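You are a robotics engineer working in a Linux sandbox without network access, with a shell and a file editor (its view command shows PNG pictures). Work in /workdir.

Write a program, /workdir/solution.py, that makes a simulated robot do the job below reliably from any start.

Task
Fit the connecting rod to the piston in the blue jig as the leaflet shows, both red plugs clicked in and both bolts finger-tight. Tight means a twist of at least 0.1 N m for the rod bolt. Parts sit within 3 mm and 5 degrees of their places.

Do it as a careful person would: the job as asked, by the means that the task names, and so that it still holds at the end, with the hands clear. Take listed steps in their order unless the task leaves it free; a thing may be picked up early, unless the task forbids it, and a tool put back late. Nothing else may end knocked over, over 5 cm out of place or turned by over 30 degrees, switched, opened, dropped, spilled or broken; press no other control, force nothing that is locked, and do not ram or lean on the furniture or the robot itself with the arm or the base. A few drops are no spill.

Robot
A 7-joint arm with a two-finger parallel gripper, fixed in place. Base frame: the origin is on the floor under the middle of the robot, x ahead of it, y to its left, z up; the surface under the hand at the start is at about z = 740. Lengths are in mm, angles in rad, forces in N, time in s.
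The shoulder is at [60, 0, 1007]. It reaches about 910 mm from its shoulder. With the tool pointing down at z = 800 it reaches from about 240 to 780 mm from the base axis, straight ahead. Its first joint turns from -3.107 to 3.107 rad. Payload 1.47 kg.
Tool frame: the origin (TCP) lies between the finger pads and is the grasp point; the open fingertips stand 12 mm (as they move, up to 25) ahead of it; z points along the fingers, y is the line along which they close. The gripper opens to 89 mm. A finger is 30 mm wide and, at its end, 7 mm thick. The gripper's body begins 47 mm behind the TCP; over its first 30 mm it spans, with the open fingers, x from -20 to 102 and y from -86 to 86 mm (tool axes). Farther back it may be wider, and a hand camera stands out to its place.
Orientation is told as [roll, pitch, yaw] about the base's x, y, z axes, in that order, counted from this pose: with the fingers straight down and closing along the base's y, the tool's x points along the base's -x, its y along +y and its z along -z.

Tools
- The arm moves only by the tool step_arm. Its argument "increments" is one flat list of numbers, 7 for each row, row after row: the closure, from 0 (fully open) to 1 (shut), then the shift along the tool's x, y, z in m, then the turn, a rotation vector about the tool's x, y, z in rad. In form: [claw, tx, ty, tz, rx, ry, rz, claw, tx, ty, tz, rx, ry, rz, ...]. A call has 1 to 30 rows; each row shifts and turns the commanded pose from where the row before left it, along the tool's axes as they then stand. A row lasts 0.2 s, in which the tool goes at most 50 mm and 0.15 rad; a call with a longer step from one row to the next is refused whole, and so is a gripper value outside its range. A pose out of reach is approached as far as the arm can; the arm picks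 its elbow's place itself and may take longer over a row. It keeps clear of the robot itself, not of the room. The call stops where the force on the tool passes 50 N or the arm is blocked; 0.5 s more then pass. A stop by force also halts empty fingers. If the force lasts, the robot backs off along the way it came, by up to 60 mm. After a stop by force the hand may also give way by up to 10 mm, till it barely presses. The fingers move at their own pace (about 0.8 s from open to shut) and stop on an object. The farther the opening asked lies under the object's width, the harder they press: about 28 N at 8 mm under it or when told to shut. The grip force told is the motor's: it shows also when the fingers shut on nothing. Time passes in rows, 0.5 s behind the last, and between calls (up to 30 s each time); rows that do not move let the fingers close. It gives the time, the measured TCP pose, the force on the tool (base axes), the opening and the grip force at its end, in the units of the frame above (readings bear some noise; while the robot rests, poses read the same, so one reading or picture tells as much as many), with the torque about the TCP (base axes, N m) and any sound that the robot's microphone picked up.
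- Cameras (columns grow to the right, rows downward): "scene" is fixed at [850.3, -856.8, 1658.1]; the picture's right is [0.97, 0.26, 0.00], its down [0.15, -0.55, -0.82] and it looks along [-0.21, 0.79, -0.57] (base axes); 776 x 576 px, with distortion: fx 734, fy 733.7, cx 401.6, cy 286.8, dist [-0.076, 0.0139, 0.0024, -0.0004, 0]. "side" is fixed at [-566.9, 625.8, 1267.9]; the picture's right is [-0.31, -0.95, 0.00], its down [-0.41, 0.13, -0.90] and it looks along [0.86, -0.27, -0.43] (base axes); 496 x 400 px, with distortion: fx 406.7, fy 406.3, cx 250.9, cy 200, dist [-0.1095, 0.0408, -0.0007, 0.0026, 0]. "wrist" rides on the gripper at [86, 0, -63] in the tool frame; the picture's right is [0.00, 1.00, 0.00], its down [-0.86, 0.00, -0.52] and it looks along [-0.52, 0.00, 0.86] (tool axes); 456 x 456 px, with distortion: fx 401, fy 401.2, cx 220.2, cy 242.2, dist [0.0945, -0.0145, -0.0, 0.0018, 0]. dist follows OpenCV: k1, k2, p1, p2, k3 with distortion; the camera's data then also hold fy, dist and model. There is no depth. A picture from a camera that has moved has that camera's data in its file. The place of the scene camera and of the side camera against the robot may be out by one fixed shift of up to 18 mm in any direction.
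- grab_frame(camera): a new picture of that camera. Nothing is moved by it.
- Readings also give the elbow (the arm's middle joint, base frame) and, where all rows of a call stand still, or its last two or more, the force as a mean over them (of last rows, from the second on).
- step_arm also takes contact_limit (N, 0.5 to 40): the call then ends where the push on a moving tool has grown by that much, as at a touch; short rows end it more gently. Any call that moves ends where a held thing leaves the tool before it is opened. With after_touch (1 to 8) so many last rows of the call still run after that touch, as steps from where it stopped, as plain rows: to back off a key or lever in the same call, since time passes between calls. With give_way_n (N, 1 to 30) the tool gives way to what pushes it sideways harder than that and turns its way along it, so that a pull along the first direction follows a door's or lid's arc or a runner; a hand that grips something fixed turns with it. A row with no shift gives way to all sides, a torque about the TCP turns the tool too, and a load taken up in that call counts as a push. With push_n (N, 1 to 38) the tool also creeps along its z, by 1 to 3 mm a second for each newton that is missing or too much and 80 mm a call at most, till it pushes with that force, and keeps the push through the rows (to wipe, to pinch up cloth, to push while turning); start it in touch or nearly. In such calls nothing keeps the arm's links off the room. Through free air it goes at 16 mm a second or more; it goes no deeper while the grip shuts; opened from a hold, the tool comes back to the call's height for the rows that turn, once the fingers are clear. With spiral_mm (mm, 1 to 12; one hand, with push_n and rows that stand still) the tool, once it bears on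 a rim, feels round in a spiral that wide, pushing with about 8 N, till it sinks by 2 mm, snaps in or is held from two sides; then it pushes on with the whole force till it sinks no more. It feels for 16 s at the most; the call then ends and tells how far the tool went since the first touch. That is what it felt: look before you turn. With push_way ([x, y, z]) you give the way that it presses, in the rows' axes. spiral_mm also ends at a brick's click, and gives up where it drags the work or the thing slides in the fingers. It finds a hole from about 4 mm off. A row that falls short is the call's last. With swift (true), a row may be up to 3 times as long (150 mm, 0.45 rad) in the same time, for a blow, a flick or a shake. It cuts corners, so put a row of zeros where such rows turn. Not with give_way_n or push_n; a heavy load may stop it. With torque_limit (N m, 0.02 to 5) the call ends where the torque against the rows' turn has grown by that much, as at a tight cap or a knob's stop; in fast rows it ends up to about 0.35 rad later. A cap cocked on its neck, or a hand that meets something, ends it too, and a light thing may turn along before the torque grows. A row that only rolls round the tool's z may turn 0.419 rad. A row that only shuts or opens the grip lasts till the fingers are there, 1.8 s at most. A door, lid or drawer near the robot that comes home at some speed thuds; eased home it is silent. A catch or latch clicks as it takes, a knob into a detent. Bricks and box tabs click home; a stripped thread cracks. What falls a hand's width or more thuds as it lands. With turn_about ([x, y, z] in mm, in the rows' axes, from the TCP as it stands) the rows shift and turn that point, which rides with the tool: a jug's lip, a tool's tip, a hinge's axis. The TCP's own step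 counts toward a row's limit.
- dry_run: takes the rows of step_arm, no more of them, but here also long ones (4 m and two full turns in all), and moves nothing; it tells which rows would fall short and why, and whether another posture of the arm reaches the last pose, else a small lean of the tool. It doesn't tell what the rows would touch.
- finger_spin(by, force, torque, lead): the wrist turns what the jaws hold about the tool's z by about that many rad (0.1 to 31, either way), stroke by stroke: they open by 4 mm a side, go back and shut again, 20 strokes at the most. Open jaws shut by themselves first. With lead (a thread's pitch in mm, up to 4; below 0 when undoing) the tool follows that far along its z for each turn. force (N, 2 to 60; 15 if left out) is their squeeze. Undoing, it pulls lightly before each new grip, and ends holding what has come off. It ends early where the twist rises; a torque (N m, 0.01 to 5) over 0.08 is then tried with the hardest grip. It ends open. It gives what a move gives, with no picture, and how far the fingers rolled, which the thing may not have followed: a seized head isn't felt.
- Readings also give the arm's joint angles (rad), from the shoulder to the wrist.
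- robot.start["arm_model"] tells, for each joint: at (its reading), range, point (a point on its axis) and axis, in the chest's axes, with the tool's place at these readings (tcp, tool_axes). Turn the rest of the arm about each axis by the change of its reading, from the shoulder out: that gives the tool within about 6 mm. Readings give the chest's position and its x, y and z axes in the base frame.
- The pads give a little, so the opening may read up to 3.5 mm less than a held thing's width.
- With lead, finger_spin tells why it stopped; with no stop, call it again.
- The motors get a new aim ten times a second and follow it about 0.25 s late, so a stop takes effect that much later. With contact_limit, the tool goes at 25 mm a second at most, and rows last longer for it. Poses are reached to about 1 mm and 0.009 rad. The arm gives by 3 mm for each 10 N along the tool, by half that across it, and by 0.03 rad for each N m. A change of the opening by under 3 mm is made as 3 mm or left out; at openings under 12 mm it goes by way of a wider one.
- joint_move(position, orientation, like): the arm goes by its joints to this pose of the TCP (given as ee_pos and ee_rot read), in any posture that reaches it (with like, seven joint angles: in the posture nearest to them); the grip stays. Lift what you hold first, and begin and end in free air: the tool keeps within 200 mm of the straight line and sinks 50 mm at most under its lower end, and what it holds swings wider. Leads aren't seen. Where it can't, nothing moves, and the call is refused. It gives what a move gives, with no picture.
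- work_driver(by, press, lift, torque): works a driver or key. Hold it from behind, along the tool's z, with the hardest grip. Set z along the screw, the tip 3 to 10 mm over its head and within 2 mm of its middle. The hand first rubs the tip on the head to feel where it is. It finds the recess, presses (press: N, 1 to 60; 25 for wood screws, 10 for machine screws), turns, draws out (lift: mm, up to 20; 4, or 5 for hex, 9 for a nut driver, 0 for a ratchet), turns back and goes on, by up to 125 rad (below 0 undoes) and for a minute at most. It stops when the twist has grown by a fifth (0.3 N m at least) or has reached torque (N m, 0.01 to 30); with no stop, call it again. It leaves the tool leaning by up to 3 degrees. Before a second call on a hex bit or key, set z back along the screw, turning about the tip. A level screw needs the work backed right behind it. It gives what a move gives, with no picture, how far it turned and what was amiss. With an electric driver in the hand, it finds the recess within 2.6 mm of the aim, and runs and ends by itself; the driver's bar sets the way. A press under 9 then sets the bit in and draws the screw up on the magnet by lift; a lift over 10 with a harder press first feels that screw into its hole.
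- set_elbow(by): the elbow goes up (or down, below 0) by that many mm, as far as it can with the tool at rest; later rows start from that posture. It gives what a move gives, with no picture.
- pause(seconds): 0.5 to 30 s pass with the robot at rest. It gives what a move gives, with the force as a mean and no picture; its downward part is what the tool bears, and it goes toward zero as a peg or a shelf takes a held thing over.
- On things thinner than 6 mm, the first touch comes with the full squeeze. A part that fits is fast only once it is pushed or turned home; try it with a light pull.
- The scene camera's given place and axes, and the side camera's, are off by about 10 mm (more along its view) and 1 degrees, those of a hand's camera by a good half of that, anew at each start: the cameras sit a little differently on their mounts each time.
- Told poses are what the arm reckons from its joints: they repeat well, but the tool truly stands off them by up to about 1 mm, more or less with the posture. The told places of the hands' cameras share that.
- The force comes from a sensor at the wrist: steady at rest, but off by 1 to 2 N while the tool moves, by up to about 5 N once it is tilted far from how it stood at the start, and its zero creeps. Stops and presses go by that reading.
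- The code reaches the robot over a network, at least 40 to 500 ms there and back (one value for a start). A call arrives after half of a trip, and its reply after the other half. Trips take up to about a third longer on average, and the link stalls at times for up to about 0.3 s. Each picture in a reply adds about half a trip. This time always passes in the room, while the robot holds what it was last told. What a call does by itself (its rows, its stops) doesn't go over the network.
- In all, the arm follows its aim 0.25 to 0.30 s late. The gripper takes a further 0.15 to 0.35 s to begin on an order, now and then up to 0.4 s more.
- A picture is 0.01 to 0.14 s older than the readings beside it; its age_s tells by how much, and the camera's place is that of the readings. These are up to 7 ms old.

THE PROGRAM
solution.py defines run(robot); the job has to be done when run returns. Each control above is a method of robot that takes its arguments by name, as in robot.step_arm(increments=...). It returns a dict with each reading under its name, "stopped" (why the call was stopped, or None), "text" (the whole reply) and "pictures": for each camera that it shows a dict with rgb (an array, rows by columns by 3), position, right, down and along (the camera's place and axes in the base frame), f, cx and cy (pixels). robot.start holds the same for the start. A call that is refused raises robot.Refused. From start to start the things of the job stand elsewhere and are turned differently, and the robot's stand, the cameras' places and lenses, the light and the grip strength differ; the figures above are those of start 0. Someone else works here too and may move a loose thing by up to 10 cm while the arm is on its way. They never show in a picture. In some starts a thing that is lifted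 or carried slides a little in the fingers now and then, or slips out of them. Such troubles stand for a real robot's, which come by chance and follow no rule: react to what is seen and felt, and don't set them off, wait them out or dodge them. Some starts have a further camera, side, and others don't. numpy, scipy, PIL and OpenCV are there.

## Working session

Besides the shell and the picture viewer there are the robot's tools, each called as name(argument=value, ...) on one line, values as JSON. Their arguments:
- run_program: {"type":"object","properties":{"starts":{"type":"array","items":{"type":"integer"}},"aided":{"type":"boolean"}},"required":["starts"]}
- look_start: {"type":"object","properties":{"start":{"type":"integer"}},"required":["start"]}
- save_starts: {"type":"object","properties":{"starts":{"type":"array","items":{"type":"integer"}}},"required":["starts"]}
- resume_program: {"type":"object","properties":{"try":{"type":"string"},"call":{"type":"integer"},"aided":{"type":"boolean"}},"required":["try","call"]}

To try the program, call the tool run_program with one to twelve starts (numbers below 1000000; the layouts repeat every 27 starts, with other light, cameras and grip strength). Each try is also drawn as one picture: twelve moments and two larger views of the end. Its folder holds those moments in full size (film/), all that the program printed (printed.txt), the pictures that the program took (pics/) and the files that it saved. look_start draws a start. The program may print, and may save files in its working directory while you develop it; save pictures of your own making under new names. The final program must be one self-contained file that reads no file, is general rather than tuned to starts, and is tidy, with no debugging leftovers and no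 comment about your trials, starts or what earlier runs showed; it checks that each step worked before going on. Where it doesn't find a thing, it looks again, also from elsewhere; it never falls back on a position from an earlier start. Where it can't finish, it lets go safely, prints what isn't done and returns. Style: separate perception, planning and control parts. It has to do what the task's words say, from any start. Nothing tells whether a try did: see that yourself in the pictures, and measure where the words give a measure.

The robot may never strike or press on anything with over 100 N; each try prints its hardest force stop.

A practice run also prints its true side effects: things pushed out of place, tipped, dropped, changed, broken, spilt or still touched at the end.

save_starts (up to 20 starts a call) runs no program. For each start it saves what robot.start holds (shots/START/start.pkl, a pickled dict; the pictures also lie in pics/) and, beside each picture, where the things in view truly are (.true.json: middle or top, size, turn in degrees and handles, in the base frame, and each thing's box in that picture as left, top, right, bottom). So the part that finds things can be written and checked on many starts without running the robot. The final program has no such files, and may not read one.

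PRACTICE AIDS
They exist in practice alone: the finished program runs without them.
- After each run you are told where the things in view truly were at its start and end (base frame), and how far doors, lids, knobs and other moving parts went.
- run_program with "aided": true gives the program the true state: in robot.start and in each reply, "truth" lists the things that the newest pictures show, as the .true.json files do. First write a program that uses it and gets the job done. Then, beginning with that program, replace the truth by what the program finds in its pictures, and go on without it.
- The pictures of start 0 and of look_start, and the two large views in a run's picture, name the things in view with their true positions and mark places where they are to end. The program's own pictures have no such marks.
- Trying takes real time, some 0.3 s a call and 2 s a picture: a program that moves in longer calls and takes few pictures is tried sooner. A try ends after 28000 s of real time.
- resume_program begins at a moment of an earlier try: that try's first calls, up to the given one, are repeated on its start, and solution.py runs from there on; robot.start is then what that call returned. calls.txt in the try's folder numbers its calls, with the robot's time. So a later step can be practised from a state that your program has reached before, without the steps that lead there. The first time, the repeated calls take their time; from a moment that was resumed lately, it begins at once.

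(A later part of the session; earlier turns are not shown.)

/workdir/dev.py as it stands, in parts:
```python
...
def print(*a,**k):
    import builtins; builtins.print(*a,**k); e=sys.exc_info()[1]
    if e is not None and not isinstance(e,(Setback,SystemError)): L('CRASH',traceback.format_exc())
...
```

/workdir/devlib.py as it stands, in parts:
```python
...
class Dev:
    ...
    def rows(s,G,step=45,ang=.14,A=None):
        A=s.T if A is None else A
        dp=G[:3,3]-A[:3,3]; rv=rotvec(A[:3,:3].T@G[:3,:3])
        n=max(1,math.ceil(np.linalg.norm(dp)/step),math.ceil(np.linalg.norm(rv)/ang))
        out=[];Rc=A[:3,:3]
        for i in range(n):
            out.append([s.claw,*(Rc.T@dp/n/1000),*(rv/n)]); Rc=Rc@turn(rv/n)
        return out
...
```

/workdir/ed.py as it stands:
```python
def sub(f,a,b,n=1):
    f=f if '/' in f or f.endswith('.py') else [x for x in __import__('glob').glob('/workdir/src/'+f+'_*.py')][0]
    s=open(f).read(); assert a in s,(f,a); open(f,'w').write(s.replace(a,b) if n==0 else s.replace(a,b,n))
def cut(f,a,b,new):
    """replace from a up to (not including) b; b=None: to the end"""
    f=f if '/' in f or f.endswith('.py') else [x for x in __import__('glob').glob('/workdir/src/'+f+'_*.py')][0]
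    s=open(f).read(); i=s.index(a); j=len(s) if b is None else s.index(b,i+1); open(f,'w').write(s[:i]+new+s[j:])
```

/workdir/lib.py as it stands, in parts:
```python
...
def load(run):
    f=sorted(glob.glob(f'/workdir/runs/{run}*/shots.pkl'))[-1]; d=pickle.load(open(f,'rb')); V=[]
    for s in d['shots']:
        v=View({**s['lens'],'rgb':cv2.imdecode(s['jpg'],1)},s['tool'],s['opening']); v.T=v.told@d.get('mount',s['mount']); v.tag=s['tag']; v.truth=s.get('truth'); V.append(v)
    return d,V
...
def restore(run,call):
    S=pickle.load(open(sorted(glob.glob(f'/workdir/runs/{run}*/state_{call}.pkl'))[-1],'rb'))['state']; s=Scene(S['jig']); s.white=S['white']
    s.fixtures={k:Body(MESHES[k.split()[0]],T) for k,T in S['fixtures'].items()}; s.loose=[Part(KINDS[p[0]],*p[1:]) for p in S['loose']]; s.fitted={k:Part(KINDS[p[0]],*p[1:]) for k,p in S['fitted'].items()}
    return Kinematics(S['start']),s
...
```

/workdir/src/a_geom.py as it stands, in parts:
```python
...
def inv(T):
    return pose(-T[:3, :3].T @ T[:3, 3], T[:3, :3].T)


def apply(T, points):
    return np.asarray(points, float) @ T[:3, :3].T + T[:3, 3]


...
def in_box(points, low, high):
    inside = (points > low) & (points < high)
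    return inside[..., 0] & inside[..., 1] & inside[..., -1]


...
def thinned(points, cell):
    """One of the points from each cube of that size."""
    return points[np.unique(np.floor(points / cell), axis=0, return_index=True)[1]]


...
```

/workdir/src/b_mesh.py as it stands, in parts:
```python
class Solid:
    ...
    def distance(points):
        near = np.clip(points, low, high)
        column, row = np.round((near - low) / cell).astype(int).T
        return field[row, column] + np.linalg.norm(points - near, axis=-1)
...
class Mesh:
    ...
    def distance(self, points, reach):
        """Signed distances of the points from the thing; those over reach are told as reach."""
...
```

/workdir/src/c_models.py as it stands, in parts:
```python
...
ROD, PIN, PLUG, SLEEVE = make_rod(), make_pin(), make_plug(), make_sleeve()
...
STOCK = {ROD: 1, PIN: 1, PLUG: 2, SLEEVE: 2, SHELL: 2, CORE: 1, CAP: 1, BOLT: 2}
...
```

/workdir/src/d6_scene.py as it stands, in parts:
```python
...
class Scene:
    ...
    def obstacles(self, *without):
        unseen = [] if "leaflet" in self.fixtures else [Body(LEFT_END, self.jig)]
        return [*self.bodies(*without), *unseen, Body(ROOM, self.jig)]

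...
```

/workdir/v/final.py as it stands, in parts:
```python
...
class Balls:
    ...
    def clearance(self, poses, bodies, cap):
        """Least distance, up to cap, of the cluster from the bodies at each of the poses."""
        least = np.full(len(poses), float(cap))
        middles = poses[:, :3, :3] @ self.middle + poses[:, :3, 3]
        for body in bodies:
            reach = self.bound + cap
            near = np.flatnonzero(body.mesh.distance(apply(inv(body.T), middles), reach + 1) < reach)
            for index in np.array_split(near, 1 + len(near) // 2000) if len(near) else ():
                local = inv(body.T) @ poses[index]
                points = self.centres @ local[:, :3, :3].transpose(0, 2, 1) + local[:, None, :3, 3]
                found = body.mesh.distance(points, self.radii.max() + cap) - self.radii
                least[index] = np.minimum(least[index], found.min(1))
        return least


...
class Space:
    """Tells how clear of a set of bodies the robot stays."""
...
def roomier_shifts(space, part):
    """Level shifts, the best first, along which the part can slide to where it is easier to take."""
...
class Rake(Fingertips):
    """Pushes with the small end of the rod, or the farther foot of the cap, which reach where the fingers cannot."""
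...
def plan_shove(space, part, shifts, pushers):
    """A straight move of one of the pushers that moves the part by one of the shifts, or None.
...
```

```bash
cd /workdir; export OMP_NUM_THREADS=1 OPENBLAS_NUM_THREADS=1; grep -n "skin\|def thinned" -A1 src/b_mesh.py src/c_models.py src/a_geom.py | head -40; grep -n "BENCH\b" src/*.py; sed -n '/def distance/,/^$/p' src/b_mesh.py; cat > t80.py <<'E'
from lib import *
for k in STOCK: print(k.name,len(k.skin),[len(thinned(k.skin,s)) for s in (5,6,8,10)])
kin,s=restore('073_start153',91); J=s.jig; Ji=inv(J)
part=min(s.loose,key=lambda p:np.linalg.norm(apply(Ji,p.middle)-[8,113,8])); rod=[p for p in s.loose if p.kind is ROD][0]; s.loose.remove(rod)
sp=Space(kin,s.obstacles(part)); hold=pickle.load(open('v/rodhold.pkl','rb'))
pu=Rake(ROD,hold,24.)
t=time.time(); sh=roomier_shifts(sp,part); print([(b@J[:3,:2]).round().tolist() for b in sh],time.time()-t)
import cProfile,pstats
pr=cProfile.Profile(); pr.enable()
r=plan_shove(sp,part,[J[:3,:2]@[30,0]],[pu]); pr.disable(); print(bool(r))
pstats.Stats(pr).sort_stats('cumtime').print_stats(18)
E
python t80.py 2>&1 | cut -c1-700
```

```text
src/b_mesh.py:2:    """A closed body: its triangles, and a function for the signed distance from its skin."""
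src/b_mesh.py-3-
--
src/c_models.py:118:        self.skin = thinned(mesh.points, 5)
src/c_models.py-119-
--
src/a_geom.py:117:def thinned(points, cell):
src/a_geom.py-118-    """One of the points from each cube of that size."""
src/c_models.py:14:BENCH = np.array([[-880, -172], [620, 158]])
src/c_models.py:74:BENCH_TOP = Mesh([block(BENCH[:, 0], BENCH[:, 1], (-30, 0))], spacing=12)
src/c_models.py:75:ROOM = Mesh([block((-1500, 1500), BENCH[:, 1], (-60, 0)), block((-1500, 1500), (WALL, 400), (-60, 1200)),
src/c_models.py:77:LOW_THINGS = Mesh([block(BENCH[:, 0], BENCH[:, 1], (0, 62))], spacing=500)
src/d4_fixtures.py:54:        xs, ys = span(-480, BENCH[1, 0] - 30, self.CELL), span(BENCH[0, 1], BENCH[1, 1], self.CELL)
src/d4_fixtures.py:107:ON_BENCH = spread([8, 8, 0.3, 0.002, 0.002, 0.1])
src/d4_fixtures.py:115:    bodies = [Body(mesh, fitted(Body(mesh, T), views, others, ON_BENCH, (8, 4, 2, 2))) for _, T in guesses[:4]]
src/d5_parts.py:41:    return -2.5 < sunk < 3 and not known and in_box(apply(inv(jig), part.middle)[:2], *BENCH)
src/p4c_transfer.py:3:    places = grid(span(-300, 560, 20), span(BENCH[0, 1] + max(radius + 10, 45), BENCH[1, 1] - 70, 15), [0])
src/p4c_transfer.py:11:             + np.minimum(places[:, 1] - BENCH[0, 1], 100) / 120 + np.minimum(BENCH[1, 0] - places[:, 0], 150) / 200)
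src/p4c_transfer.py:101:        return (in_box(apply(inv(self.jig), ends[:, :3, 3])[:, :2], BENCH[0] + 45, BENCH[1] - 45).all()
src/q2_lookout.py:84:            points = points[in_box(points[:, :2], *BENCH) & (np.linalg.norm(points - middle, axis=1) < 125)]
    def distance(points):
        near = np.clip(points, low, high)
        column, row = np.round((near - low) / cell).astype(int).T
        return field[row, column] + np.linalg.norm(points - near, axis=-1)
    return distance

    def distance(self, points, reach):
        """Signed distances of the points from the thing; those over reach are told as reach."""
        flat = points.reshape(-1, 3)
        found = np.full(len(flat), float(reach))
        near = np.flatnonzero(in_box(flat, self.low - reach, self.high + reach))
        for solid in self.solids if len(near) else ():
            index = near[in_box(flat[near], solid.low - reach, solid.high + reach)]
            if len(index):
                found[index] = np.minimum(found[index], solid.distance(flat[index]))
        return found.reshape(points.shape[:-1])

rod 586 [586, 340, 246, 200]
pin 392 [392, 244, 132, 96]
plug 196 [196, 100, 60, 44]
sleeve 48 [48, 19, 8, 8]
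shell 144 [144, 68, 56, 40]
core 328 [328, 207, 135, 80]
cap 244 [244, 149, 112, 96]
bolt 66 [66, 51, 32, 24]
[[-90.0, -0.0], [-87.0, 23.0], [-55.0, -0.0], [-121.0, 32.0], [-53.0, 14.0], [-87.0, -23.0], [55.0, 0.0], [53.0, -14.0], [-48.0, 27.0], [29.0, -8.0], [30.0, 0.0], [-53.0, -14.0], [26.0, -15.0], [29.0, 8.0], [15.0, 0.0], [8.0, -13.0], [14.0, -4.0], [0.0, -15.0], [14.0, 4.0], [4.0, -14.0], [11.0, 11.0], [11.0, -11.0], [13.0, 8.0], [-29.0, -8.0], [13.0, -7.0]] 13.764662265777588
True
         3879795 function calls (3873898 primitive calls) in 79.348 seconds

   Ordered by: cumulative time
   List reduced from 226 to 18 due to restriction <18>

   ncalls  tottime  percall  cumtime  percall filename:lineno(function)
        1    0.000    0.000   79.348   79.348 ALL:1997(plan_shove)
        1    0.014    0.014   79.245   79.245 ALL:1807(climb)
       51    0.000    0.000   78.340    1.536 ALL:2024(<lambda>)
       51    0.059    0.001   78.340    1.536 ALL:2008(judge)
      255    0.213    0.001   69.992    0.274 ALL:1980(crowding)
     1851   10.352    0.006   69.769    0.038 ALL:1376(clearance)
       41    0.002    0.000   67.089    1.636 ALL:1811(rate)
    40768   22.655    0.001   65.008    0.002 ALL:267(distance)
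   148494   33.009    0.000   33.009    0.000 ALL:108(in_box)
       51    0.001    0.000   29.285    0.574 {built-in method builtins.sum}
      153    0.001    0.000   29.285    0.191 ALL:2012(<genexpr>)
      255    0.001    0.000   12.236    0.048 ALL:1958(crowding)
      255    0.037    0.000   12.233    0.048 ALL:1844(crowding)
      153    0.900    0.006    8.267    0.054 ALL:2004(bite)
      266    0.002    0.000    5.158    0.019 ALL:1440(of_blades)
    28836    1.326    0.000    4.184    0.000 ALL:154(distance)
     5124    0.547    0.000    3.990    0.001 ALL:206(<lambda>)
   150727    3.118    0.000    3.118    0.000 {method 'reduce' of 'numpy.ufunc' objects}
```

```bash
cd /workdir; sed -n 105,126p src/a_geom.py; sed -n 1,30p src/b_mesh.py; sed -n 10,20p src/c_models.py; sed -n 70,82p src/c_models.py; sed -n 105,135p src/c_models.py; sed -n 45,66p src/d4_fixtures.py
```

```text
    return np.maximum(least - value, 0)


def in_box(points, low, high):
    inside = (points > low) & (points < high)
    return inside[..., 0] & inside[..., 1] & inside[..., -1]


def grid(*axes):
    return np.array(list(itertools.product(*axes)), float)


def thinned(points, cell):
    """One of the points from each cube of that size."""
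    return points[np.unique(np.floor(points / cell), axis=0, return_index=True)[1]]


Z_TO_X = spin(Y, np.pi / 2)
HALF_TURN = spin(Z, np.pi)
UPSIDE_DOWN = spin(X, np.pi)


class Solid:
    """A closed body: its triangles, and a function for the signed distance from its skin."""

    def __init__(self, triangles, distance):
        self.triangles, self.distance = np.asarray(triangles, float), distance
        self.low, self.high = self.triangles.min((0, 1)), self.triangles.max((0, 1))

    def at(self, T):
        back = inv(T)
        return Solid(apply(T, self.triangles), lambda points: self.distance(apply(back, points)))


def from_excess(excess):
    """Signed distance of points that lie outside by excess along each axis."""
    return np.linalg.norm(np.maximum(excess, 0), axis=-1) + np.minimum(excess.max(-1), 0)


def outline_distance(outline, cell=0.25, border=20):
    """Function for the signed distance from a closed plane outline."""
    outline = np.array(outline, float)
    cell = max(cell, np.ptp(outline, axis=0).max() / 500)
    low, high = outline.min(0) - border, outline.max(0) + border
    inside = np.zeros(np.ceil((high - low) / cell).astype(int)[::-1] + 1, np.uint8)
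    cv2.fillPoly(inside, [np.round((outline - low) / cell * 16).astype(np.int32)], 1, shift=4)
    outer, inner = (cv2.distanceTransform(m, cv2.DIST_L2, cv2.DIST_MASK_PRECISE) for m in (1 - inside, inside))
    field = (outer - np.maximum(inner - 1, 0)) * cell

    def distance(points):
        near = np.clip(points, low, high)
        column, row = np.round((near - low) / cell).astype(int).T
BOLT_SPAN = 36.5
CAP_BOSS = 23.9
BOARD_TOP = 8.0
WALL = 164.0
BENCH = np.array([[-880, -172], [620, 158]])
TINTS = {"grey": (0, 0), "wood": (0.22, -0.4), "copper": (0.35, -0.5), "orange": (0.62, -0.72), "red": (1.0, 0),
         "yellow": (0.17, -1.15), "blue": (-0.5, 0.42)}


def hanger(split):
    """The two pockets that carry the rod's ears, and the bar that joins them."""
                       for half, y, top in ((16, 97.6, 15), (16, 53.6, 15), (10, 4.5, 16.4), (10, -43.8, 16.4))),
                     *cradle(pose((0, -90, 0)) @ HALF_TURN)], spacing=3)
LEAFLET = Mesh([prism([(-96, 3), (-90, 0), (45, 262), (39, 265)], -210, 210), block((-210, 210), (-90, 97), (0, 3)),
                prism([(-88, 3), (86, 3), (-8, 160)], -126, 126)], spacing=6)
BENCH_TOP = Mesh([block(BENCH[:, 0], BENCH[:, 1], (-30, 0))], spacing=12)
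ROOM = Mesh([block((-1500, 1500), BENCH[:, 1], (-60, 0)), block((-1500, 1500), (WALL, 400), (-60, 1200)),
             block((-1500, 1500), (130, 400), (425, 1200))], spacing=500)
LOW_THINGS = Mesh([block(BENCH[:, 0], BENCH[:, 1], (0, 62))], spacing=500)
LEFT_END = Mesh([block((-950, -340), (-172, 400), (0, 280))], spacing=500)
UNSEEN = Mesh([block((-950, 680), (-220, 400), (-60, 215)), block((-950, -290), (-220, 400), (0, 290)),
               block((-1500, 1500), (WALL - 35, 400), (0, 1200)), block((-1500, 1500), (95, 400), (415, 1200))],
              spacing=500)
PEDESTAL = Mesh([block((-160, 220), (-200, 240), (600, 740)), block((-260, 20), (60, 300), (1520, 1720)),
    A lathed part may be turned about its z at will; `rolls` are those of such turns that look different.
    `drops` are the heights over the bench at which it may be let go without tumbling,
    `leans` are the ways, besides its rests, in which it may be found after a fall, and
    `tipped` is a pose, relative to its first rest, from which it falls into that rest by itself.
    """

    def __init__(self, name, mesh, colour, rests, grips, lathed=False, reversible=False, rolls=(0,), drops=(0,),
                 leans=(), tipped=None):
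        self.name, self.mesh, self.colour, self.grips, self.lathed = name, mesh, colour, grips, lathed
        self.rolls, self.drops, self.leans, self.tipped = [spin(Z, rad(roll)) for roll in rolls], drops, leans, tipped
        self.rests = [shifted(T, -Z * apply(T, mesh.corners)[:, 2].min()) for T in rests]
        turns = [spin(Z, a) for a in np.arange(24) * np.pi / 12] if lathed else [np.eye(4), HALF_TURN]
        self.alike = np.array(turns + [T @ UPSIDE_DOWN for T in turns if reversible])
        self.skin = thinned(mesh.points, 5)

    def misfit(self, T, goal):
        """How far, in mm and rad, the part at T is from the goal."""
        D = inv(goal) @ T
        angles = [angle_between(D[:3, 2], S[:3, 2]) if self.lathed else gap(D, S)[1] for S in self.alike]
        return np.linalg.norm(apply(D, self.mesh.middle) - self.mesh.middle), min(angles)

    def lies(self):
        """The different ways to lie on a level top, or to lean on something, with the middle over the origin."""
        found, yaws = [], [spin(Z, rad(yaw)) for yaw in span(0, 359, 15 if self.mesh.radius < 32 else 10)]
        for T in (yaw @ rest for rest in self.rests for yaw in yaws):
            if all(self.misfit(T, other)[1] > 0.05 for other in found):
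                found.append(T)
        found += [yaw @ lean for lean in self.leans for yaw in yaws]
        return [shifted(T, [*-apply(T, self.mesh.middle)[:2], -apply(T, self.mesh.corners)[:, 2].min()]) for T in found]



class Chart:
    """A map of the bench as seen from above, in the jig's frame."""

    CELL = 3.0

    def __init__(self, jig):
        self.jig = jig
        xs, ys = span(-480, BENCH[1, 0] - 30, self.CELL), span(BENCH[0, 1], BENCH[1, 1], self.CELL)
        self.points = apply(jig, np.stack([*np.meshgrid(xs, ys), np.zeros((len(ys), len(xs)))], -1))

    def layers(self, views, images, masks, height):
        """What each image shows of the level at that height: NaN where its mask or its frame hides it."""
        found = []
        for view, image, mask in zip(views, images, masks):
            uv = view.project(self.points + height * Z)
            layer = sample(image.astype(np.float32), uv)
            layer[~view.within(uv) | (sample(mask.astype(np.uint8), uv) == 0)] = np.nan
            found.append(layer)
        return np.array(found)
```

```bash
cd /workdir; export OMP_NUM_THREADS=1 OPENBLAS_NUM_THREADS=1; cp -r src old/src_073b; cat > e1.py <<'E'
from ed import *
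sub('b','''        flat = points.reshape(-1, 3)
        found = np.full(len(flat), float(reach))
        near = np.flatnonzero(in_box(flat, self.low - reach, self.high + reach))
        for solid in self.solids if len(near) else ():
            index = near[in_box(flat[near], solid.low - reach, solid.high + reach)]
            if len(index):
                found[index] = np.minimum(found[index], solid.distance(flat[index]))
''','''        flat = np.asfortranarray(points.reshape(-1, 3))
        found = np.full(len(flat), float(reach))
        near = np.flatnonzero(in_box(flat, self.low - reach, self.high + reach))
        close = flat.T.take(near, axis=1).T
        for solid in self.solids if len(near) else ():
            index = near[in_box(close, solid.low - reach, solid.high + reach)]
            if len(index):
                found[index] = np.minimum(found[index], solid.distance(flat.T.take(index, axis=1).T))
''')
sub('p2','''                local = inv(body.T) @ poses[index]
                points = self.centres @ local[:, :3, :3].transpose(0, 2, 1) + local[:, None, :3, 3]
                found = body.mesh.distance(points, self.radii.max() + cap) - self.radii
''','''                rows = (inv(body.T) @ poses[index])[:, :3].transpose(1, 0, 2).reshape(-1, 4)
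                points = (rows[:, :3] @ self.centres.T + rows[:, 3:]).reshape(3, len(index), -1).transpose(1, 2, 0)
                found = body.mesh.distance(points, self.radii.max() + cap) - self.radii
''')
E
python e1.py; python t80.py 2>&1 | cut -c1-200 | tail -28; grep -n "def apply" -A6 src/a_geom.py; sed -n 30,100p src/b_mesh.py
```

```text
[[-90.0, -0.0], [-87.0, 23.0], [-55.0, -0.0], [-121.0, 32.0], [-53.0, 14.0], [-87.0, -23.0], [55.0, 0.0], [53.0, -14.0], [-48.0, 27.0], [29.0, -8.0], [30.0, 0.0], [-53.0, -14.0], [26.0, -15.0], [29.0,
True
         4044424 function calls (4038527 primitive calls) in 29.729 seconds

   Ordered by: cumulative time
   List reduced from 228 to 18 due to restriction <18>

   ncalls  tottime  percall  cumtime  percall filename:lineno(function)
        1    0.000    0.000   29.729   29.729 ALL:1998(plan_shove)
        1    0.017    0.017   29.603   29.603 ALL:1808(climb)
       51    0.000    0.000   28.640    0.562 ALL:2025(<lambda>)
       51    0.044    0.001   28.639    0.562 ALL:2009(judge)
       41    0.003    0.000   25.219    0.615 ALL:1812(rate)
      255    0.238    0.001   20.770    0.081 ALL:1981(crowding)
     1851    6.585    0.004   20.522    0.011 ALL:1377(clearance)
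    40768    1.930    0.000   18.448    0.000 ALL:267(distance)
       51    0.001    0.000    8.400    0.165 {built-in method builtins.sum}
      153    0.001    0.000    8.399    0.055 ALL:2013(<genexpr>)
      153    1.110    0.007    7.801    0.051 ALL:2005(bite)
      255    0.002    0.000    5.482    0.021 ALL:1959(crowding)
      255    0.044    0.000    5.479    0.021 ALL:1845(crowding)
   148494    5.416    0.000    5.416    0.000 ALL:108(in_box)
    28836    1.417    0.000    4.503    0.000 ALL:154(distance)
     5124    0.603    0.000    4.358    0.001 ALL:206(<lambda>)
   150727    2.355    0.000    2.355    0.000 {method 'reduce' of 'numpy.ufunc' objects}


66:def apply(T, points):
67-    return np.asarray(points, float) @ T[:3, :3].T + T[:3, 3]
68-
69-
70-def twist(v):
71-    """The small motion with shift v[:3] and turn v[3:]."""
72-    return pose(v[:3], turn(v[3:]))
        column, row = np.round((near - low) / cell).astype(int).T
        return field[row, column] + np.linalg.norm(points - near, axis=-1)
    return distance


def extruded(outline, x0, x1):
    """Triangles of the body between x0 and x1 whose (y, z) outline runs anticlockwise."""
    def left_of(a, b, c):
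        return (b[0] - a[0]) * (c[1] - a[1]) - (b[1] - a[1]) * (c[0] - a[0])

    ring = [tuple(p) for p in outline]
    faces = []
    for a, b in zip(ring, ring[1:] + ring[:1]):
        faces += [[(x0, *a), (x0, *b), (x1, *b)], [(x0, *a), (x1, *b), (x1, *a)]]
    while len(ring) > 2:
        for i in range(len(ring)):
            ear = a, b, c = ring[i - 2], ring[i - 1], ring[i]
            if left_of(a, b, c) > 1e-9 and not any(
                    min(left_of(a, b, p), left_of(b, c, p), left_of(c, a, p)) > -1e-9
                    for p in ring if p not in ear):
                break
        faces += [[(x1, *a), (x1, *b), (x1, *c)], [(x0, *c), (x0, *b), (x0, *a)]]
        del ring[i - 1]
    return faces


def prism(outline, x0, x1):
    flat = outline_distance(outline)
    return Solid(extruded(outline, x0, x1), lambda p: from_excess(
        np.column_stack([flat(p[:, 1:]), np.abs(p[:, 0] - (x0 + x1) / 2) - (x1 - x0) / 2])))


def block(xs, ys, zs):
    low, high = np.sort([xs, ys, zs]).T
    outline = [(low[1], low[2]), (high[1], low[2]), (high[1], high[2]), (low[1], high[2])]
    return Solid(extruded(outline, low[0], high[0]),
                 lambda p: from_excess(np.abs(p - (low + high) / 2) - (high - low) / 2))


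def lathe(profile, facets=24):
    """Solid turned about z whose (radius, z) profile runs anticlockwise."""
    angles = np.arange(facets + 1) % facets * 2 * np.pi / facets
    rings = [np.column_stack([r * np.cos(angles), r * np.sin(angles), z + 0 * angles]) for r, z in profile]
    faces = []
    for i, (low, high) in enumerate(zip(rings, rings[1:])):
        if profile[i][0] > 0:
            faces.append(np.stack([low[:-1], low[1:], high[1:]], 1))
        if profile[i + 1][0] > 0:
            faces.append(np.stack([low[:-1], high[1:], high[:-1]], 1))
    flat = outline_distance([(r or -5, z) for r, z in profile])
    return Solid(np.concatenate(faces), lambda p: flat(np.column_stack([np.hypot(p[:, 0], p[:, 1]), p[:, 2]])))


def tube(inner, outer, z0, z1, facets=24, chamfer=0.0):
    wall = [(outer - chamfer, z0), (outer, z0 + chamfer), (outer, z1 - chamfer), (outer - chamfer, z1)]
    return lathe([(inner, z0), *(wall if chamfer else wall[1:3]), (inner, z1), (inner, z0)], facets)


def arc(radius, start, end, steps=12, centre=(0, 0)):
    angles = np.linspace(start, end, steps + 1)
    return [(centre[0] + radius * math.cos(a), centre[1] + radius * math.sin(a)) for a in angles]


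def hole_mark(centre, radius, T=np.eye(4)):
    """The rim of a hole in a face that looks along z, as edges of a Mesh."""
    rim = apply(T, [(*p, centre[2]) for p in arc(radius, 0, 2 * np.pi, 20, centre)])
    normals = np.tile(T[:3, 2], (len(rim) - 1, 1))
    return np.stack([rim[:-1], rim[1:], normals, normals], 1)


class Mesh:
```

```bash
cd /workdir; export OMP_NUM_THREADS=1 OPENBLAS_NUM_THREADS=1; cat > e1.py <<'E'
from ed import *
sub('b',"np.column_stack([flat(p[:, 1:]), np.abs(p[:, 0] - (x0 + x1) / 2) - (x1 - x0) / 2])))","np.stack([flat(p[:, 1:]), np.abs(p[:, 0] - (x0 + x1) / 2) - (x1 - x0) / 2]).T))")
sub('b',"flat(np.column_stack([np.hypot(p[:, 0], p[:, 1]), p[:, 2]])))","flat(np.stack([np.hypot(p[:, 0], p[:, 1]), p[:, 2]]).T))")
sub('b',"lambda points: self.distance(apply(back, points)))","lambda points: self.distance((back[:3, :3] @ points.T + back[:3, 3:]).T))")
E
python e1.py; sed -i "s/'cumtime'/'tottime'/" t80.py; python t80.py 2>&1 | cut -c1-200 | tail -28; grep -n "class Mesh" -A45 src/b_mesh.py | grep -n "distance\|def "; grep -n "\.distance(" src/*.py | grep -v "mesh.distance\|TRUNK"
```

```text
[[-90.0, -0.0], [-87.0, 23.0], [-55.0, -0.0], [-121.0, 32.0], [-53.0, 14.0], [-87.0, -23.0], [55.0, 0.0], [53.0, -14.0], [-48.0, 27.0], [29.0, -8.0], [30.0, 0.0], [-53.0, -14.0], [26.0, -15.0], [29.0,
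True
         3927460 function calls (3921563 primitive calls) in 32.990 seconds

   Ordered by: internal time
   List reduced from 226 to 18 due to restriction <18>

   ncalls  tottime  percall  cumtime  percall filename:lineno(function)
     1851    8.209    0.004   23.963    0.013 ALL:1377(clearance)
   148494    6.846    0.000    6.846    0.000 ALL:108(in_box)
    98877    2.438    0.000    2.438    0.000 {method 'take' of 'numpy.ndarray' objects}
    40768    2.252    0.000   19.156    0.000 ALL:267(distance)
    34471    1.398    0.000    1.407    0.000 ALL:66(apply)
    28836    1.304    0.000    2.913    0.000 ALL:154(distance)
      153    1.249    0.008    7.318    0.048 ALL:2005(bite)
   150727    1.023    0.000    1.023    0.000 {method 'reduce' of 'numpy.ufunc' objects}
     5124    0.713    0.000    3.136    0.001 ALL:206(<lambda>)
    74430    0.663    0.000    0.663    0.000 {method 'nonzero' of 'numpy.ndarray' objects}
      438    0.429    0.001    0.461    0.001 ALL:1297(forward)
    52985    0.359    0.000    0.974    0.000 ALL:139(from_excess)
    29273    0.350    0.000    0.999    0.000 ALL:192(<lambda>)
    40768    0.286    0.000    0.286    0.000 {built-in method numpy.asfortranarray}


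4:103-    def __init__(self, solids, marks=(), spacing=2.0):
26:125-    def _normals(t):
30:129-    def _edges(cls, triangles):
42:141-    def distance(self, points, reach):
43:142-        """Signed distances of the points from the thing; those over reach are told as reach."""
src/b_mesh.py:10:        return Solid(apply(T, self.triangles), lambda points: self.distance((back[:3, :3] @ points.T + back[:3, 3:]).T))
src/b_mesh.py:150:                found[index] = np.minimum(found[index], solid.distance(flat.T.take(index, axis=1).T))
src/c_models.py:54:                  lambda p: np.maximum(waist.distance(p), 13.8 - np.hypot(p[:, 1], p[:, 2] - PIN_HEIGHT)))
```

```bash
cd /workdir; export OMP_NUM_THREADS=1 OPENBLAS_NUM_THREADS=1; cat > e1.py <<'E'
from ed import *
sub('p2',"np.array_split(near, 1 + len(near) // 2000)","np.array_split(near, 1 + len(near) * len(self.radii) // 80000)")
E
python e1.py; python t80.py 2>&1 | cut -c1-200 | tail -28 | head -14; grep -n "SHOVE\|!!!\|ROUGH\|review\|confirm\|search" runs/073_start154/log.txt 2>/dev/null | head -5; ls; ls -d */073_start154 2>/dev/null
```

```text
[[-90.0, -0.0], [-87.0, 23.0], [-55.0, -0.0], [-121.0, 32.0], [-53.0, 14.0], [-87.0, -23.0], [55.0, 0.0], [53.0, -14.0], [-48.0, 27.0], [29.0, -8.0], [30.0, 0.0], [-53.0, -14.0], [26.0, -15.0], [29.0,
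True
         4959109 function calls (4953212 primitive calls) in 31.930 seconds

   Ordered by: internal time
   List reduced from 226 to 18 due to restriction <18>

   ncalls  tottime  percall  cumtime  percall filename:lineno(function)
   235367    5.576    0.000    5.576    0.000 ALL:108(in_box)
     1851    5.541    0.003   21.075    0.011 ALL:1377(clearance)
    52904    2.858    0.000   20.059    0.000 ALL:267(distance)
   127729    2.081    0.000    2.081    0.000 {method 'take' of 'numpy.ndarray' objects}
    31811    1.701    0.000    3.766    0.000 ALL:154(distance)
    34471    1.622    0.000    1.632    0.000 ALL:66(apply)
5:review 25 new: plug [ 261.2 -112.3   26.1] z[-1.    0.02  0.01] 0.43; plug [-189.   -31.8   27. ] z[ 0.98  0.2  -0.  ] 0.47; core [279.4 126.4  15.2] lying 0.58; bolt [ -26.7 -104.2    9.9] z[ 0.21 -0.93 -0.3 ] 0.61; pin [-29.3 105.3  13.8] lying 0.44; sleeve [-93.    9.8   6.2] lying 0.42; cap [ 385.5 -120.8   -1.1] lying 0.56; bolt [-125.8 -110.8   16.5] lying 0.60; sleeve [-43.  150.9   8.2] lying 0.53; shell [400.2   4.8  -1.1] lying 0.62; shell [  73.7 -121.    26.1] lying 0.67 doubts [[-480.0, 158.0], [-261.0, 110.0], [315.0, 158.0]] lacking [] 81s [c92 p24]
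7:  confirm True rod [136.3  23.9 168. ] z[0. 0. 1.] 0.66 by 0.3 mm 0.0 deg [c99 p26]
10:  SHOVE? stuck True pin [-29.3 105.3  13.8] lying 0.44 49s
11:  SHOVE? stuck False sleeve [-43.  150.9   8.2] lying 0.53 31s
12:  SHOVE? stuck True shell [400.2   4.8  -1.1] lying 0.62 16s
D4.npy
chk.py
dev.py
devlib.py
e1.py
e10.py
e11.py
e12.py
e13.py
e14.py
e15.py
e16.py
e17.py
e2.py
e3.py
e4.py
e5.py
e6.py
e7.py
e8.py
e9.py
e_back.py
e_bold.py
e_peck.py
e_tip.py
ed.py
f1.py
f2.py
f3.py
f4.py
f5.py
fd.py
fitdims.py
harness.py
jig1.pkl
jig4.pkl
lib.py
lib0.py
log.txt
m1.py
m10.py
m2.py
m3.py
m4.py
m5.py
m6.py
m7.py
m8.py
m9.py
meas.py
mk.sh
mont.py
old
pics
pics.py
roll.py
runs
shots
show.py
slips.py
solution.py
src
start0
sum.py
t0.py
t1.py
t10.py
t11.py
t12.py
t13.py
t14.py
t15.py
t16.py
t17.py
t18.py
t19.py
t2.py
t20.py
t21.py
t22.py
t23.py
t24.py
t25.py
t26.py
t27.py
t28.py
t29.py
t3.py
t30.py
t31.py
t32.py
t33.py
t34.py
t35.py
t36.py
t37.py
t38.py
t39.py
t4.py
t40.py
t41.py
t42.py
t43.py
t44.py
t45.py
t46.py
t47.py
t48.py
t49.py
t5.py
t50.py
t51.py
t52.py
t53.py
t6.py
t60.py
t61.py
t62.py
t63.py
t64.py
t65.py
t66.py
t67.py
t68.py
t69.py
t7.py
t70.py
t71.py
t72.py
t73.py
t74.py
t75.py
t76.py
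t77.py
t78.py
t79.py
t8.py
t80.py
t9.py
t_kin.py
tr.py
truthlib.py
v
x1.py
x2.py
x3.py
x4.py
x5.py
x6.py
x7.py
x8.py
runs/073_start154
```

```bash
cd /workdir; grep -n "==\|SHOVE\|!!!\|ROUGH\|review\|confirm\|search\|plan" runs/073_start154/log.txt | cut -c1-260 | sed -n 1,110p | grep -v "confirm True \(core\|cap\|bolt\|shell\|plug\)"; cat src/p4c_transfer.py
```

```text
5:review 25 new: plug [ 261.2 -112.3   26.1] z[-1.    0.02  0.01] 0.43; plug [-189.   -31.8   27. ] z[ 0.98  0.2  -0.  ] 0.47; core [279.4 126.4  15.2] lying 0.58; bolt [ -26.7 -104.2    9.9] z[ 0.21 -0.93 -0.3 ] 0.61; pin [-29.3 105.3  13.8] lying 0.44; sleev
6:== rod 0.0 [c92 p24] clock 139 real 314 cpu 105
7:  confirm True rod [136.3  23.9 168. ] z[0. 0. 1.] 0.66 by 0.3 mm 0.0 deg [c99 p26]
8:  plan ('[136.3  23.9 160. ] tilt 0 lean -0 cam 99', 'w 24.0 op 37', '') 1s
10:  SHOVE? stuck True pin [-29.3 105.3  13.8] lying 0.44 49s
11:  SHOVE? stuck False sleeve [-43.  150.9   8.2] lying 0.53 31s
12:  SHOVE? stuck True shell [400.2   4.8  -1.1] lying 0.62 16s
14:  SHOVE pin [-29.3 105.3  13.8] lying 0.44 ('[-40.6 101.6 128.9] tilt 33 lean -2 cam -160', 24.0, array([-62.,   0.])) 101s
16:  !!! the arm was stopped on its way (stopped in row 25: the force on the tool changed by as much as was asked) [c115 p29]
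18:  SHOVE shell [400.2   4.8  -1.1] lying 0.62 ('[379.3   6.8 133.7] tilt 28 lean 0 cam 36', 24.0, array([-69., -68.])) 49s
33:  search None None
39:      confirm True pin [-29.8 104.1  13.9] lying 0.48 by 1.3 mm 1.7 deg [c221 p56]
40:      confirm True sleeve [-93.6  11.    6.2] lying 0.40 by 1.3 mm 4.7 deg [c221 p56]
43:      confirm True sleeve [-43.3 150.7   8.2] lying 0.47 by 0.4 mm 0.0 deg [c221 p56]
46:    review 16 new:  doubts [[249.0, -94.0], [12.0, 89.0], [-177.0, -13.0]] lacking [] 14s [c221 p56]
47:  SHOVE? stuck True pin [-29.8 104.1  13.9] lying 0.48 45s
48:  !!! it is needed once more, to rake the pin out [c221 p56]
49:== rod 0.5 [c221 p56] clock 479 real 1115 cpu 447
50:  confirm True rod [  0.3   0.7 196.6] z[-0. -0.  1.] 0.64 by 1.0 mm 0.1 deg [c229 p58]
51:  plan ('[  0.3   0.7 188.6] tilt 0 lean 0 cam 90', 'w 24.0 op 37', '') 1s
53:  SHOVE? stuck True pin [-29.8 104.1  13.9] lying 0.48 47s
54:  SHOVE? stuck False sleeve [-43.3 150.7   8.2] lying 0.47 32s
55:  SHOVE? stuck False shell [338.1 -47.3  -0.9] lying 0.55 19s
57:  SHOVE pin [-29.8 104.1  13.9] lying 0.48 ('[-56.3  93.7 115.7] tilt 43 lean -2 cam -160', 24.0, array([-62.,   0.])) 98s
73:  search None [-91.8 104.2  14. ]
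74:      confirm False pin [-84.9 104.2  14. ] lying 0.48 by 0.0 mm 0.0 deg [c305 p76]
75:      confirm True sleeve [-93.6  12.6   6.3] lying 0.38 by 1.6 mm 0.1 deg [c305 p76]
76:      confirm True sleeve [-43.4 151.1   8.1] lying 0.48 by 0.4 mm 0.1 deg [c305 p76]
77:    review 6 new: pin [-83.8  99.   13.9] lying 0.48 doubts [[54.0, 86.0], [15.0, 89.0], [36.0, 89.0]] lacking [] 20s [c305 p76]
78:== pin 0.0 [c305 p76] clock 730 real 1675 cpu 689
79:  confirm True pin [-84.1  98.9  14.1] lying 0.57 by 0.4 mm 0.1 deg [c316 p78]
80:  plan ('[-103.9   92.8   34.3] tilt 15 lean 15 cam -178', 'w 27.4 op 40', '') 3s
91:== right plug 0.0 [c357 p82] clock 874 real 1809 cpu 710
93:  plan ('[ 282.1 -112.1   48.2] tilt 0 lean -0 cam -1', 'w 15.5 op 28', '') 1s
104:== left plug 0.0 [c389 p87] clock 938 real 1858 cpu 713
106:  plan ('[-213.3  -36.8   47.6] tilt 14 lean 0 cam -168', 'w 15.5 op 28', '') 1s
115:== rear sleeve 0.0 [c417 p92] clock 991 real 1901 cpu 716
116:  confirm True sleeve [-44.2 151.8   8.2] lying 0.62 by 1.0 mm 0.1 deg [c428 p94]
117:  plan None 2s
118:  ROUGH ('[-53.5 134.1  32.2] tilt 21 lean -4 cam -115', 'w 16.0 op 20', 'STAGE [140. -97.   8.]') 31s
122:  !!! the jaws did not close on the sleeve as they should [c446 p96]
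123:== rear sleeve 0.5 [c446 p96] clock 1090 real 2029 cpu 762
124:  confirm True sleeve [-45.9 155.4   8.2] lying 0.58 by 4.0 mm 0.0 deg [c455 p98]
125:  SHOVE? stuck True sleeve [-45.9 155.4   8.2] lying 0.58 30s
127:  plan ('[ 361.8 -110.    40.7] tilt 40 lean -0 cam 158', 'w 24.0 op 37', '') 0s
129:  SHOVE sleeve [-45.9 155.4   8.2] lying 0.58 None 198s
130:  SHOVE sleeve [-45.9 155.4   8.2] lying 0.58 None 165s
135:  confirm True sleeve [-45.8 155.4   8.2] lying 0.56 by 0.2 mm 0.0 deg [c495 p104]
136:  plan None 2s
137:  ROUGH None 27s
138:  SHOVE sleeve [-45.8 155.4   8.2] lying 0.56 ('[-39.9 138.4  30.6] tilt 32 lean -15 cam -103', 0.0, array([-56., -15.])) 244s
141:  confirm False sleeve [-97.5 141.7   8.3] lying 0.56 by 0.0 mm 0.0 deg [c519 p106]
142:  search sleeve [-97.5 141.7   8.3]
143:      confirm True sleeve [-93.7  11.6   6.2] lying 0.46 by 1.0 mm 2.4 deg [c544 p112]
144:    review 6 new:  doubts [[99.0, 101.0], [-60.0, 158.0], [-183.0, -34.0], [-168.0, -28.0], [147.0, 110.0], [129.0, 107.0], [63.0, 86.0], [81.0, 98.0], [33.0, 89.0], [9.0, 89.0], [-78.0, -40.0], [-78.0, -13.0], [-15.0, 86.0], [-57.0, 86.0]] lacking ['sleev
145:    review 3 new:  doubts [[246.0, 158.0], [-48.0, 158.0], [-33.0, 152.0], [57.0, 74.0], [45.0, 86.0], [213.0, 158.0], [-66.0, 158.0], [195.0, 158.0], [27.0, 89.0], [93.0, 98.0], [69.0, 158.0], [174.0, 158.0], [135.0, 158.0], [153.0, 158.0]] lacking ['slee
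146:    review 3 new:  doubts [[-60.0, 158.0], [-60.0, 74.0], [-75.0, 152.0], [-15.0, 158.0], [-42.0, 158.0], [54.0, 158.0], [-126.0, 89.0], [72.0, 158.0], [6.0, 158.0], [36.0, 158.0], [-54.0, 89.0], [-120.0, 74.0], [-30.0, 89.0], [90.0, 158.0]] lacking ['slee
147:      confirm True sleeve [-93.5  10.6   6.2] lying 0.41 by 1.1 mm 2.5 deg [c590 p121]
149:    review 3 new:  doubts [[-111.0, 20.0], [-183.0, -31.0], [-168.0, -25.0], [-63.0, -73.0], [-183.0, -13.0], [-135.0, -100.0], [-75.0, -1.0], [-75.0, -61.0], [-75.0, -19.0], [-201.0, -28.0], [-72.0, -43.0], [-78.0, 17.0], [-117.0, 44.0], [-99.0, -40.0]] l
150:      confirm True sleeve [-93.9  10.1   6.2] lying 0.34 by 0.6 mm 3.4 deg [c600 p124]
152:    review 3 new:  doubts [[-111.0, 17.0], [-126.0, 71.0], [-75.0, 14.0], [-186.0, -34.0], [-171.0, -28.0], [-78.0, -4.0], [-81.0, -22.0], [-81.0, -40.0], [-78.0, 35.0], [-75.0, 53.0], [-123.0, 50.0], [-117.0, 35.0], [-75.0, -55.0], [-180.0, -13.0]] lackin
153:  confirm True sleeve [-93.4  10.5   6.3] lying 0.51 by 0.6 mm 1.9 deg [c609 p126]
154:  plan ('[-89.3  10.7  28.2] tilt 0 lean 0 cam -177', 'w 12.0 op 25', 'STAGE [140. -97.   6.]') 6s
160:  confirm True sleeve [140.  -98.    5.6] lying 0.58 by 0.8 mm 0.1 deg [c635 p130]
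161:  plan ('[ 126.2 -106.1   27.6] tilt 0 lean -0 cam 30', 'w 12.0 op 25', '') 4s
170:== front sleeve 0.0 [c662 p135] clock 1755 real 3644 cpu 1703
171:  search sleeve None
179:    review 16 new: sleeve [-268.1  105.7    6.7] lying 0.33 doubts [[-450.0, 155.0], [-60.0, 158.0], [261.0, 158.0], [255.0, -112.0], [-183.0, -31.0], [6.0, 89.0], [-42.0, 158.0], [-48.0, 89.0]] lacking [] 25s [c718 p151]
180:  confirm False sleeve [-268.1  105.7    6.7] lying 0.33 by 0.0 mm 0.0 deg [c726 p153]
181:  search sleeve [-268.1  105.7    6.7]
182:    review 6 new: sleeve [-395.9  150.4    7.1] lying 0.36 doubts [[-186.0, -25.0], [-60.0, 74.0], [-159.0, 119.0]] lacking [] 11s [c750 p159]
183:  confirm True sleeve [-398.3  148.     7.2] z[-0.11  0.98  0.16] 0.34 by 3.4 mm 9.2 deg [c753 p160]
184:  plan None 2s
185:  ROUGH None 27s
186:  SHOVE sleeve [-398.3  148.     7.2] z[-0.11  0.98  0.16] 0.34 None 0s
187:  !!! there is no way to take the sleeve [c753 p160]
188:== front sleeve 0.5 [c753 p160] clock 1915 real 3818 cpu 1788
189:  confirm True sleeve [-398.8  148.4    6.6] z[-0.14  0.97  0.19] 0.32 by 0.9 mm 2.7 deg [c756 p161]
190:  confirm True sleeve [-401.5  149.1    8.6] z[-0.05  0.93  0.37] 0.41 by 3.4 mm 12.2 deg [c759 p162]
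191:  plan None 2s
192:  ROUGH None 27s
193:  SHOVE sleeve [-401.5  149.1    8.6] z[-0.05  0.93  0.37] 0.41 None 279s
194:  !!! there is no way to take the sleeve [c759 p162]
195:== front sleeve 1.0 [c759 p162] clock 1949 real 4169 cpu 2110
196:  confirm True sleeve [-398.7  149.3    8.6] z[-0.02  0.91  0.42] 0.43 by 2.9 mm 3.5 deg [c762 p163]
197:  plan None 2s
198:  ROUGH None 26s
199:  SHOVE sleeve [-398.7  149.3    8.6] z[-0.02  0.91  0.42] 0.43 None 213s
200:  !!! there is no way to take the sleeve [c762 p163]
201:== front sleeve 1.5 [c762 p163] clock 1981 real 4441 cpu 2362
202:  confirm True sleeve [-398.5  149.9    8. ] z[0.01 0.9  0.44] 0.45 by 0.9 mm 2.1 deg [c765 p164]
def clear_spots(space, jig, radius):
    """Places on the bench, the roomiest first, where a part can be set down to take it anew."""
    places = grid(span(-300, 560, 20), span(BENCH[0, 1] + max(radius + 10, 45), BENCH[1, 1] - 70, 15), [0])
    spots, things = apply(jig, places), [body for body in space.bodies if body.mesh is not ROOM]

    def room_at(height, cap):
        return np.min([body.mesh.distance(apply(inv(body.T), spots + Z * height), cap) for body in things], axis=0)

    reach = np.linalg.norm((spots - space.kinematics.shoulder)[:, :2], axis=1)
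    merit = (room_at(15, 70) / 70 + np.minimum(room_at(130, 170), WALL - places[:, 1]) / 170 - np.abs(reach - 470) / 250
             + np.minimum(places[:, 1] - BENCH[0, 1], 100) / 120 + np.minimum(BENCH[1, 0] - places[:, 0], 150) / 200)
    merit[room_at(8, 80) < min(radius, 50) + 10] = -np.inf
    while np.isfinite(merit.max()):
        spot = spots[np.argmax(merit)]
        yield spot
        merit[np.linalg.norm(spots - spot, axis=1) < 90] = -np.inf


def stages(space, spot, kind, rest, all_round=False):
    """Poses that lay a part on the spot, clear of all else, in a rest and turned every way that matters."""
    skin = load_of(kind, np.eye(4))
    for yaw in span(0, 330, 30):
        if all_round or abs(rest[2, 2]) < 0.99 or yaw < (1 if kind.lathed else 180):
            T = spin(Z, rad(yaw)) @ rest
            T = shifted(T, spot - [*apply(T, kind.mesh.middle)[:2], apply(T, kind.mesh.corners)[:, 2].min()])
            if skin.clearance(shifted(T, 6 * Z)[None], space.bodies, 5)[0] > 4:
                yield T


def source(kind, T):
    """The place from which a part is taken; the rod has far to rise, and may call for a nearly level tool."""
    return Seat(kind, T, runs=(165, 60, 14), steepest=rad(80)) if kind is ROD else Seat(kind, T)


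class Transfer:
    """Plans how a part gets to its seat.

    A plan is the visit that picks the part up and the seat to bring it to: its own, or one on the bench
    from which it can be taken in a better way. The bolder the plan, the more the choice is left to chance.
    """

    REGRASP_COST, TIPPING_COST, DEAD_END_COST = 2.0, 8.0, 30.0

    def __init__(self, space, jig, part, seat, boldness):
        self.space, self.jig, self.part, self.boldness, self.holds = space, jig, part, boldness, holds_of(part.kind)
        self.spots = list(itertools.islice(clear_spots(space, jig, part.mesh.radius), 4))
        self.place = self._station(seat)
        self.to_place = self.holds.cost + self.place.least
        self.has_way_in = np.isfinite(self.to_place.min())

    def _station(self, seat):
        station = Station(self.space, seat, self.holds)
        whims = DICE.random((self.holds.family.max() + 1, len(station.alike)))
        station.cost += self.boldness * whims[self.holds.family]
        return station

    def by_grips(self):
        """A plan with the grips that are known for the kind of part, or None."""
        kind, holds = self.part.kind, self.holds
        pick = self._station(source(kind, upright(self.part)))
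        best, visits = cheapest([pick, self.place], holds.cost)
        plan, to_pick = visits and (visits[0], self.place.seat), holds.cost + pick.least
        if not np.isfinite(to_pick.min()) or best < self.REGRASP_COST + 0.5 * to_pick.min() + self.to_place.min():
            return plan
        if plan and kind is ROD:
            return plan
        first = Station(self.space, pick.seat, holds[holds.best_of_each_family(to_pick)])
        cost, staged = self._by_way_of_bench(first, self._lays_at_rest, best, self._few(self.to_place))
        if cost > self.DEAD_END_COST and not kind.lathed:
            first = Station(self.space, pick.seat, holds[np.isfinite(to_pick)])
            staged = self._by_way_of_bench(first, self._lays_at_rest, cost, self._in_two_steps)[1] or staged
        return staged or plan

    def anyhow(self):
        """A plan with any hold that gets the part out of a tight place, or None."""
        part, holds = self.part, rough_holds(self.space, self.part)
        if not len(holds):
            return None
        pick = Seat(part.kind, part.T, runs=(45, 14, 5), options=[(0, 4, 0)], steepest=rad(100))
        first = Station(self.space, pick, holds, AS_IT_IS)
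        cost, staged = self._by_way_of_bench(first, self._lays_as_it_is, np.inf, self._few(self.to_place))
        if cost > self.DEAD_END_COST and not part.kind.lathed:
            staged = self._by_way_of_bench(first, self._lays_as_it_is, cost, self._in_two_steps)[1] or staged
        return staged

    def _lays_at_rest(self, spot):
        """Seats on the spot at which the part may be let go, each with the pose in which it comes to rest."""
        space, kind = self.space, self.part.kind
        spreads = ((13, 0), (7, 0.6), (4, 1.2))
        options = [(drop, spread, 0.15 * drop + extra) for drop in kind.drops for spread, extra in spreads]
        lays = [(Seat(kind, T, options=options), T) for rest in kind.rests for T in stages(space, spot, kind, rest)]
        if kind.tipped is not None:
            options = [(0, spread, self.TIPPING_COST + extra) for spread, extra in spreads]
            lays += [(Seat(kind, T @ kind.tipped, options=options), T)
                     for T in stages(space, spot, kind, kind.rests[0], True) if self._has_room_to_rock(T)]
        return lays

    def _has_room_to_rock(self, T):
        kind = self.part.kind
        ends = T @ np.array([kind.tipped, HALF_TURN @ kind.tipped])
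        return (in_box(apply(inv(self.jig), ends[:, :3, 3])[:, :2], BENCH[0] + 45, BENCH[1] - 45).all()
                and load_of(kind, np.eye(4)).clearance(shifted(ends, 6 * Z), self.space.bodies, 5).min() > 4)

    def _lays_as_it_is(self, spot):
        kind, options = self.part.kind, [(0, 4, 0), (3, 4, 1), (7, 4, 2)]
        return [(Seat(kind, T, options=options, steepest=rad(100)), T)
                for T in stages(self.space, spot, kind, pose(R=self.part.T[:3, :3]), True)]

    def _few(self, costs):
        """The best hold of each family, at these costs."""
        return Holds(self.holds.T, self.holds.width, costs)[self.holds.best_of_each_family(costs)]

    def _from_stage(self, T, holds):
        """The least cost of taking the part from where it is laid at T, and on to its seat, with one of the holds."""
        return self.REGRASP_COST + np.min(Station(self.space, source(self.part.kind, T), holds).least + holds.cost)

    def _in_two_steps(self):
        """The holds, with their costs, that bring the part to its seat at once or by way of the bench."""
        holds, costs, direct = self.holds, self.to_place, self._few(self.to_place)
        for seat, T in (lay for spot in self.spots[:2] for lay in self._lays_at_rest(spot)):
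            onward = self._from_stage(T, direct)
            if np.isfinite(onward):
                costs = np.minimum(costs, onward + 0.5 * (holds.cost + Station(self.space, seat, holds).least))
        return Holds(holds.T, holds.width, costs)[np.isfinite(costs)]

    def _by_way_of_bench(self, first, lays, best, second):
        """The cost and the plan with a hold of the first station, a lay and a second hold; or best and None."""
        plan = None
        for spot in self.spots:
            for seat, T in lays(spot):
                there = Station(self.space, seat, first.holds, first.alike)
                if np.isfinite(there.least).any():
                    dead_end = self.DEAD_END_COST if T[2, :3] @ upright(self.part)[2, :3] > 0.9 else np.inf
                    onward = min(self._from_stage(T, second), dead_end) + self.boldness * DICE.random()
                    if onward + 0.5 * np.min(there.least + first.least + first.holds.cost) < best:
                        cost, visits = cheapest([first, there], first.holds.cost)
                        if onward + 0.5 * cost < best:
                            best, plan = onward + 0.5 * cost, (visits[0], seat)
            if best < second.cost.min() + 7 or len(second) > 400 and best < self.DEAD_END_COST:
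                break
        return best, plan
```

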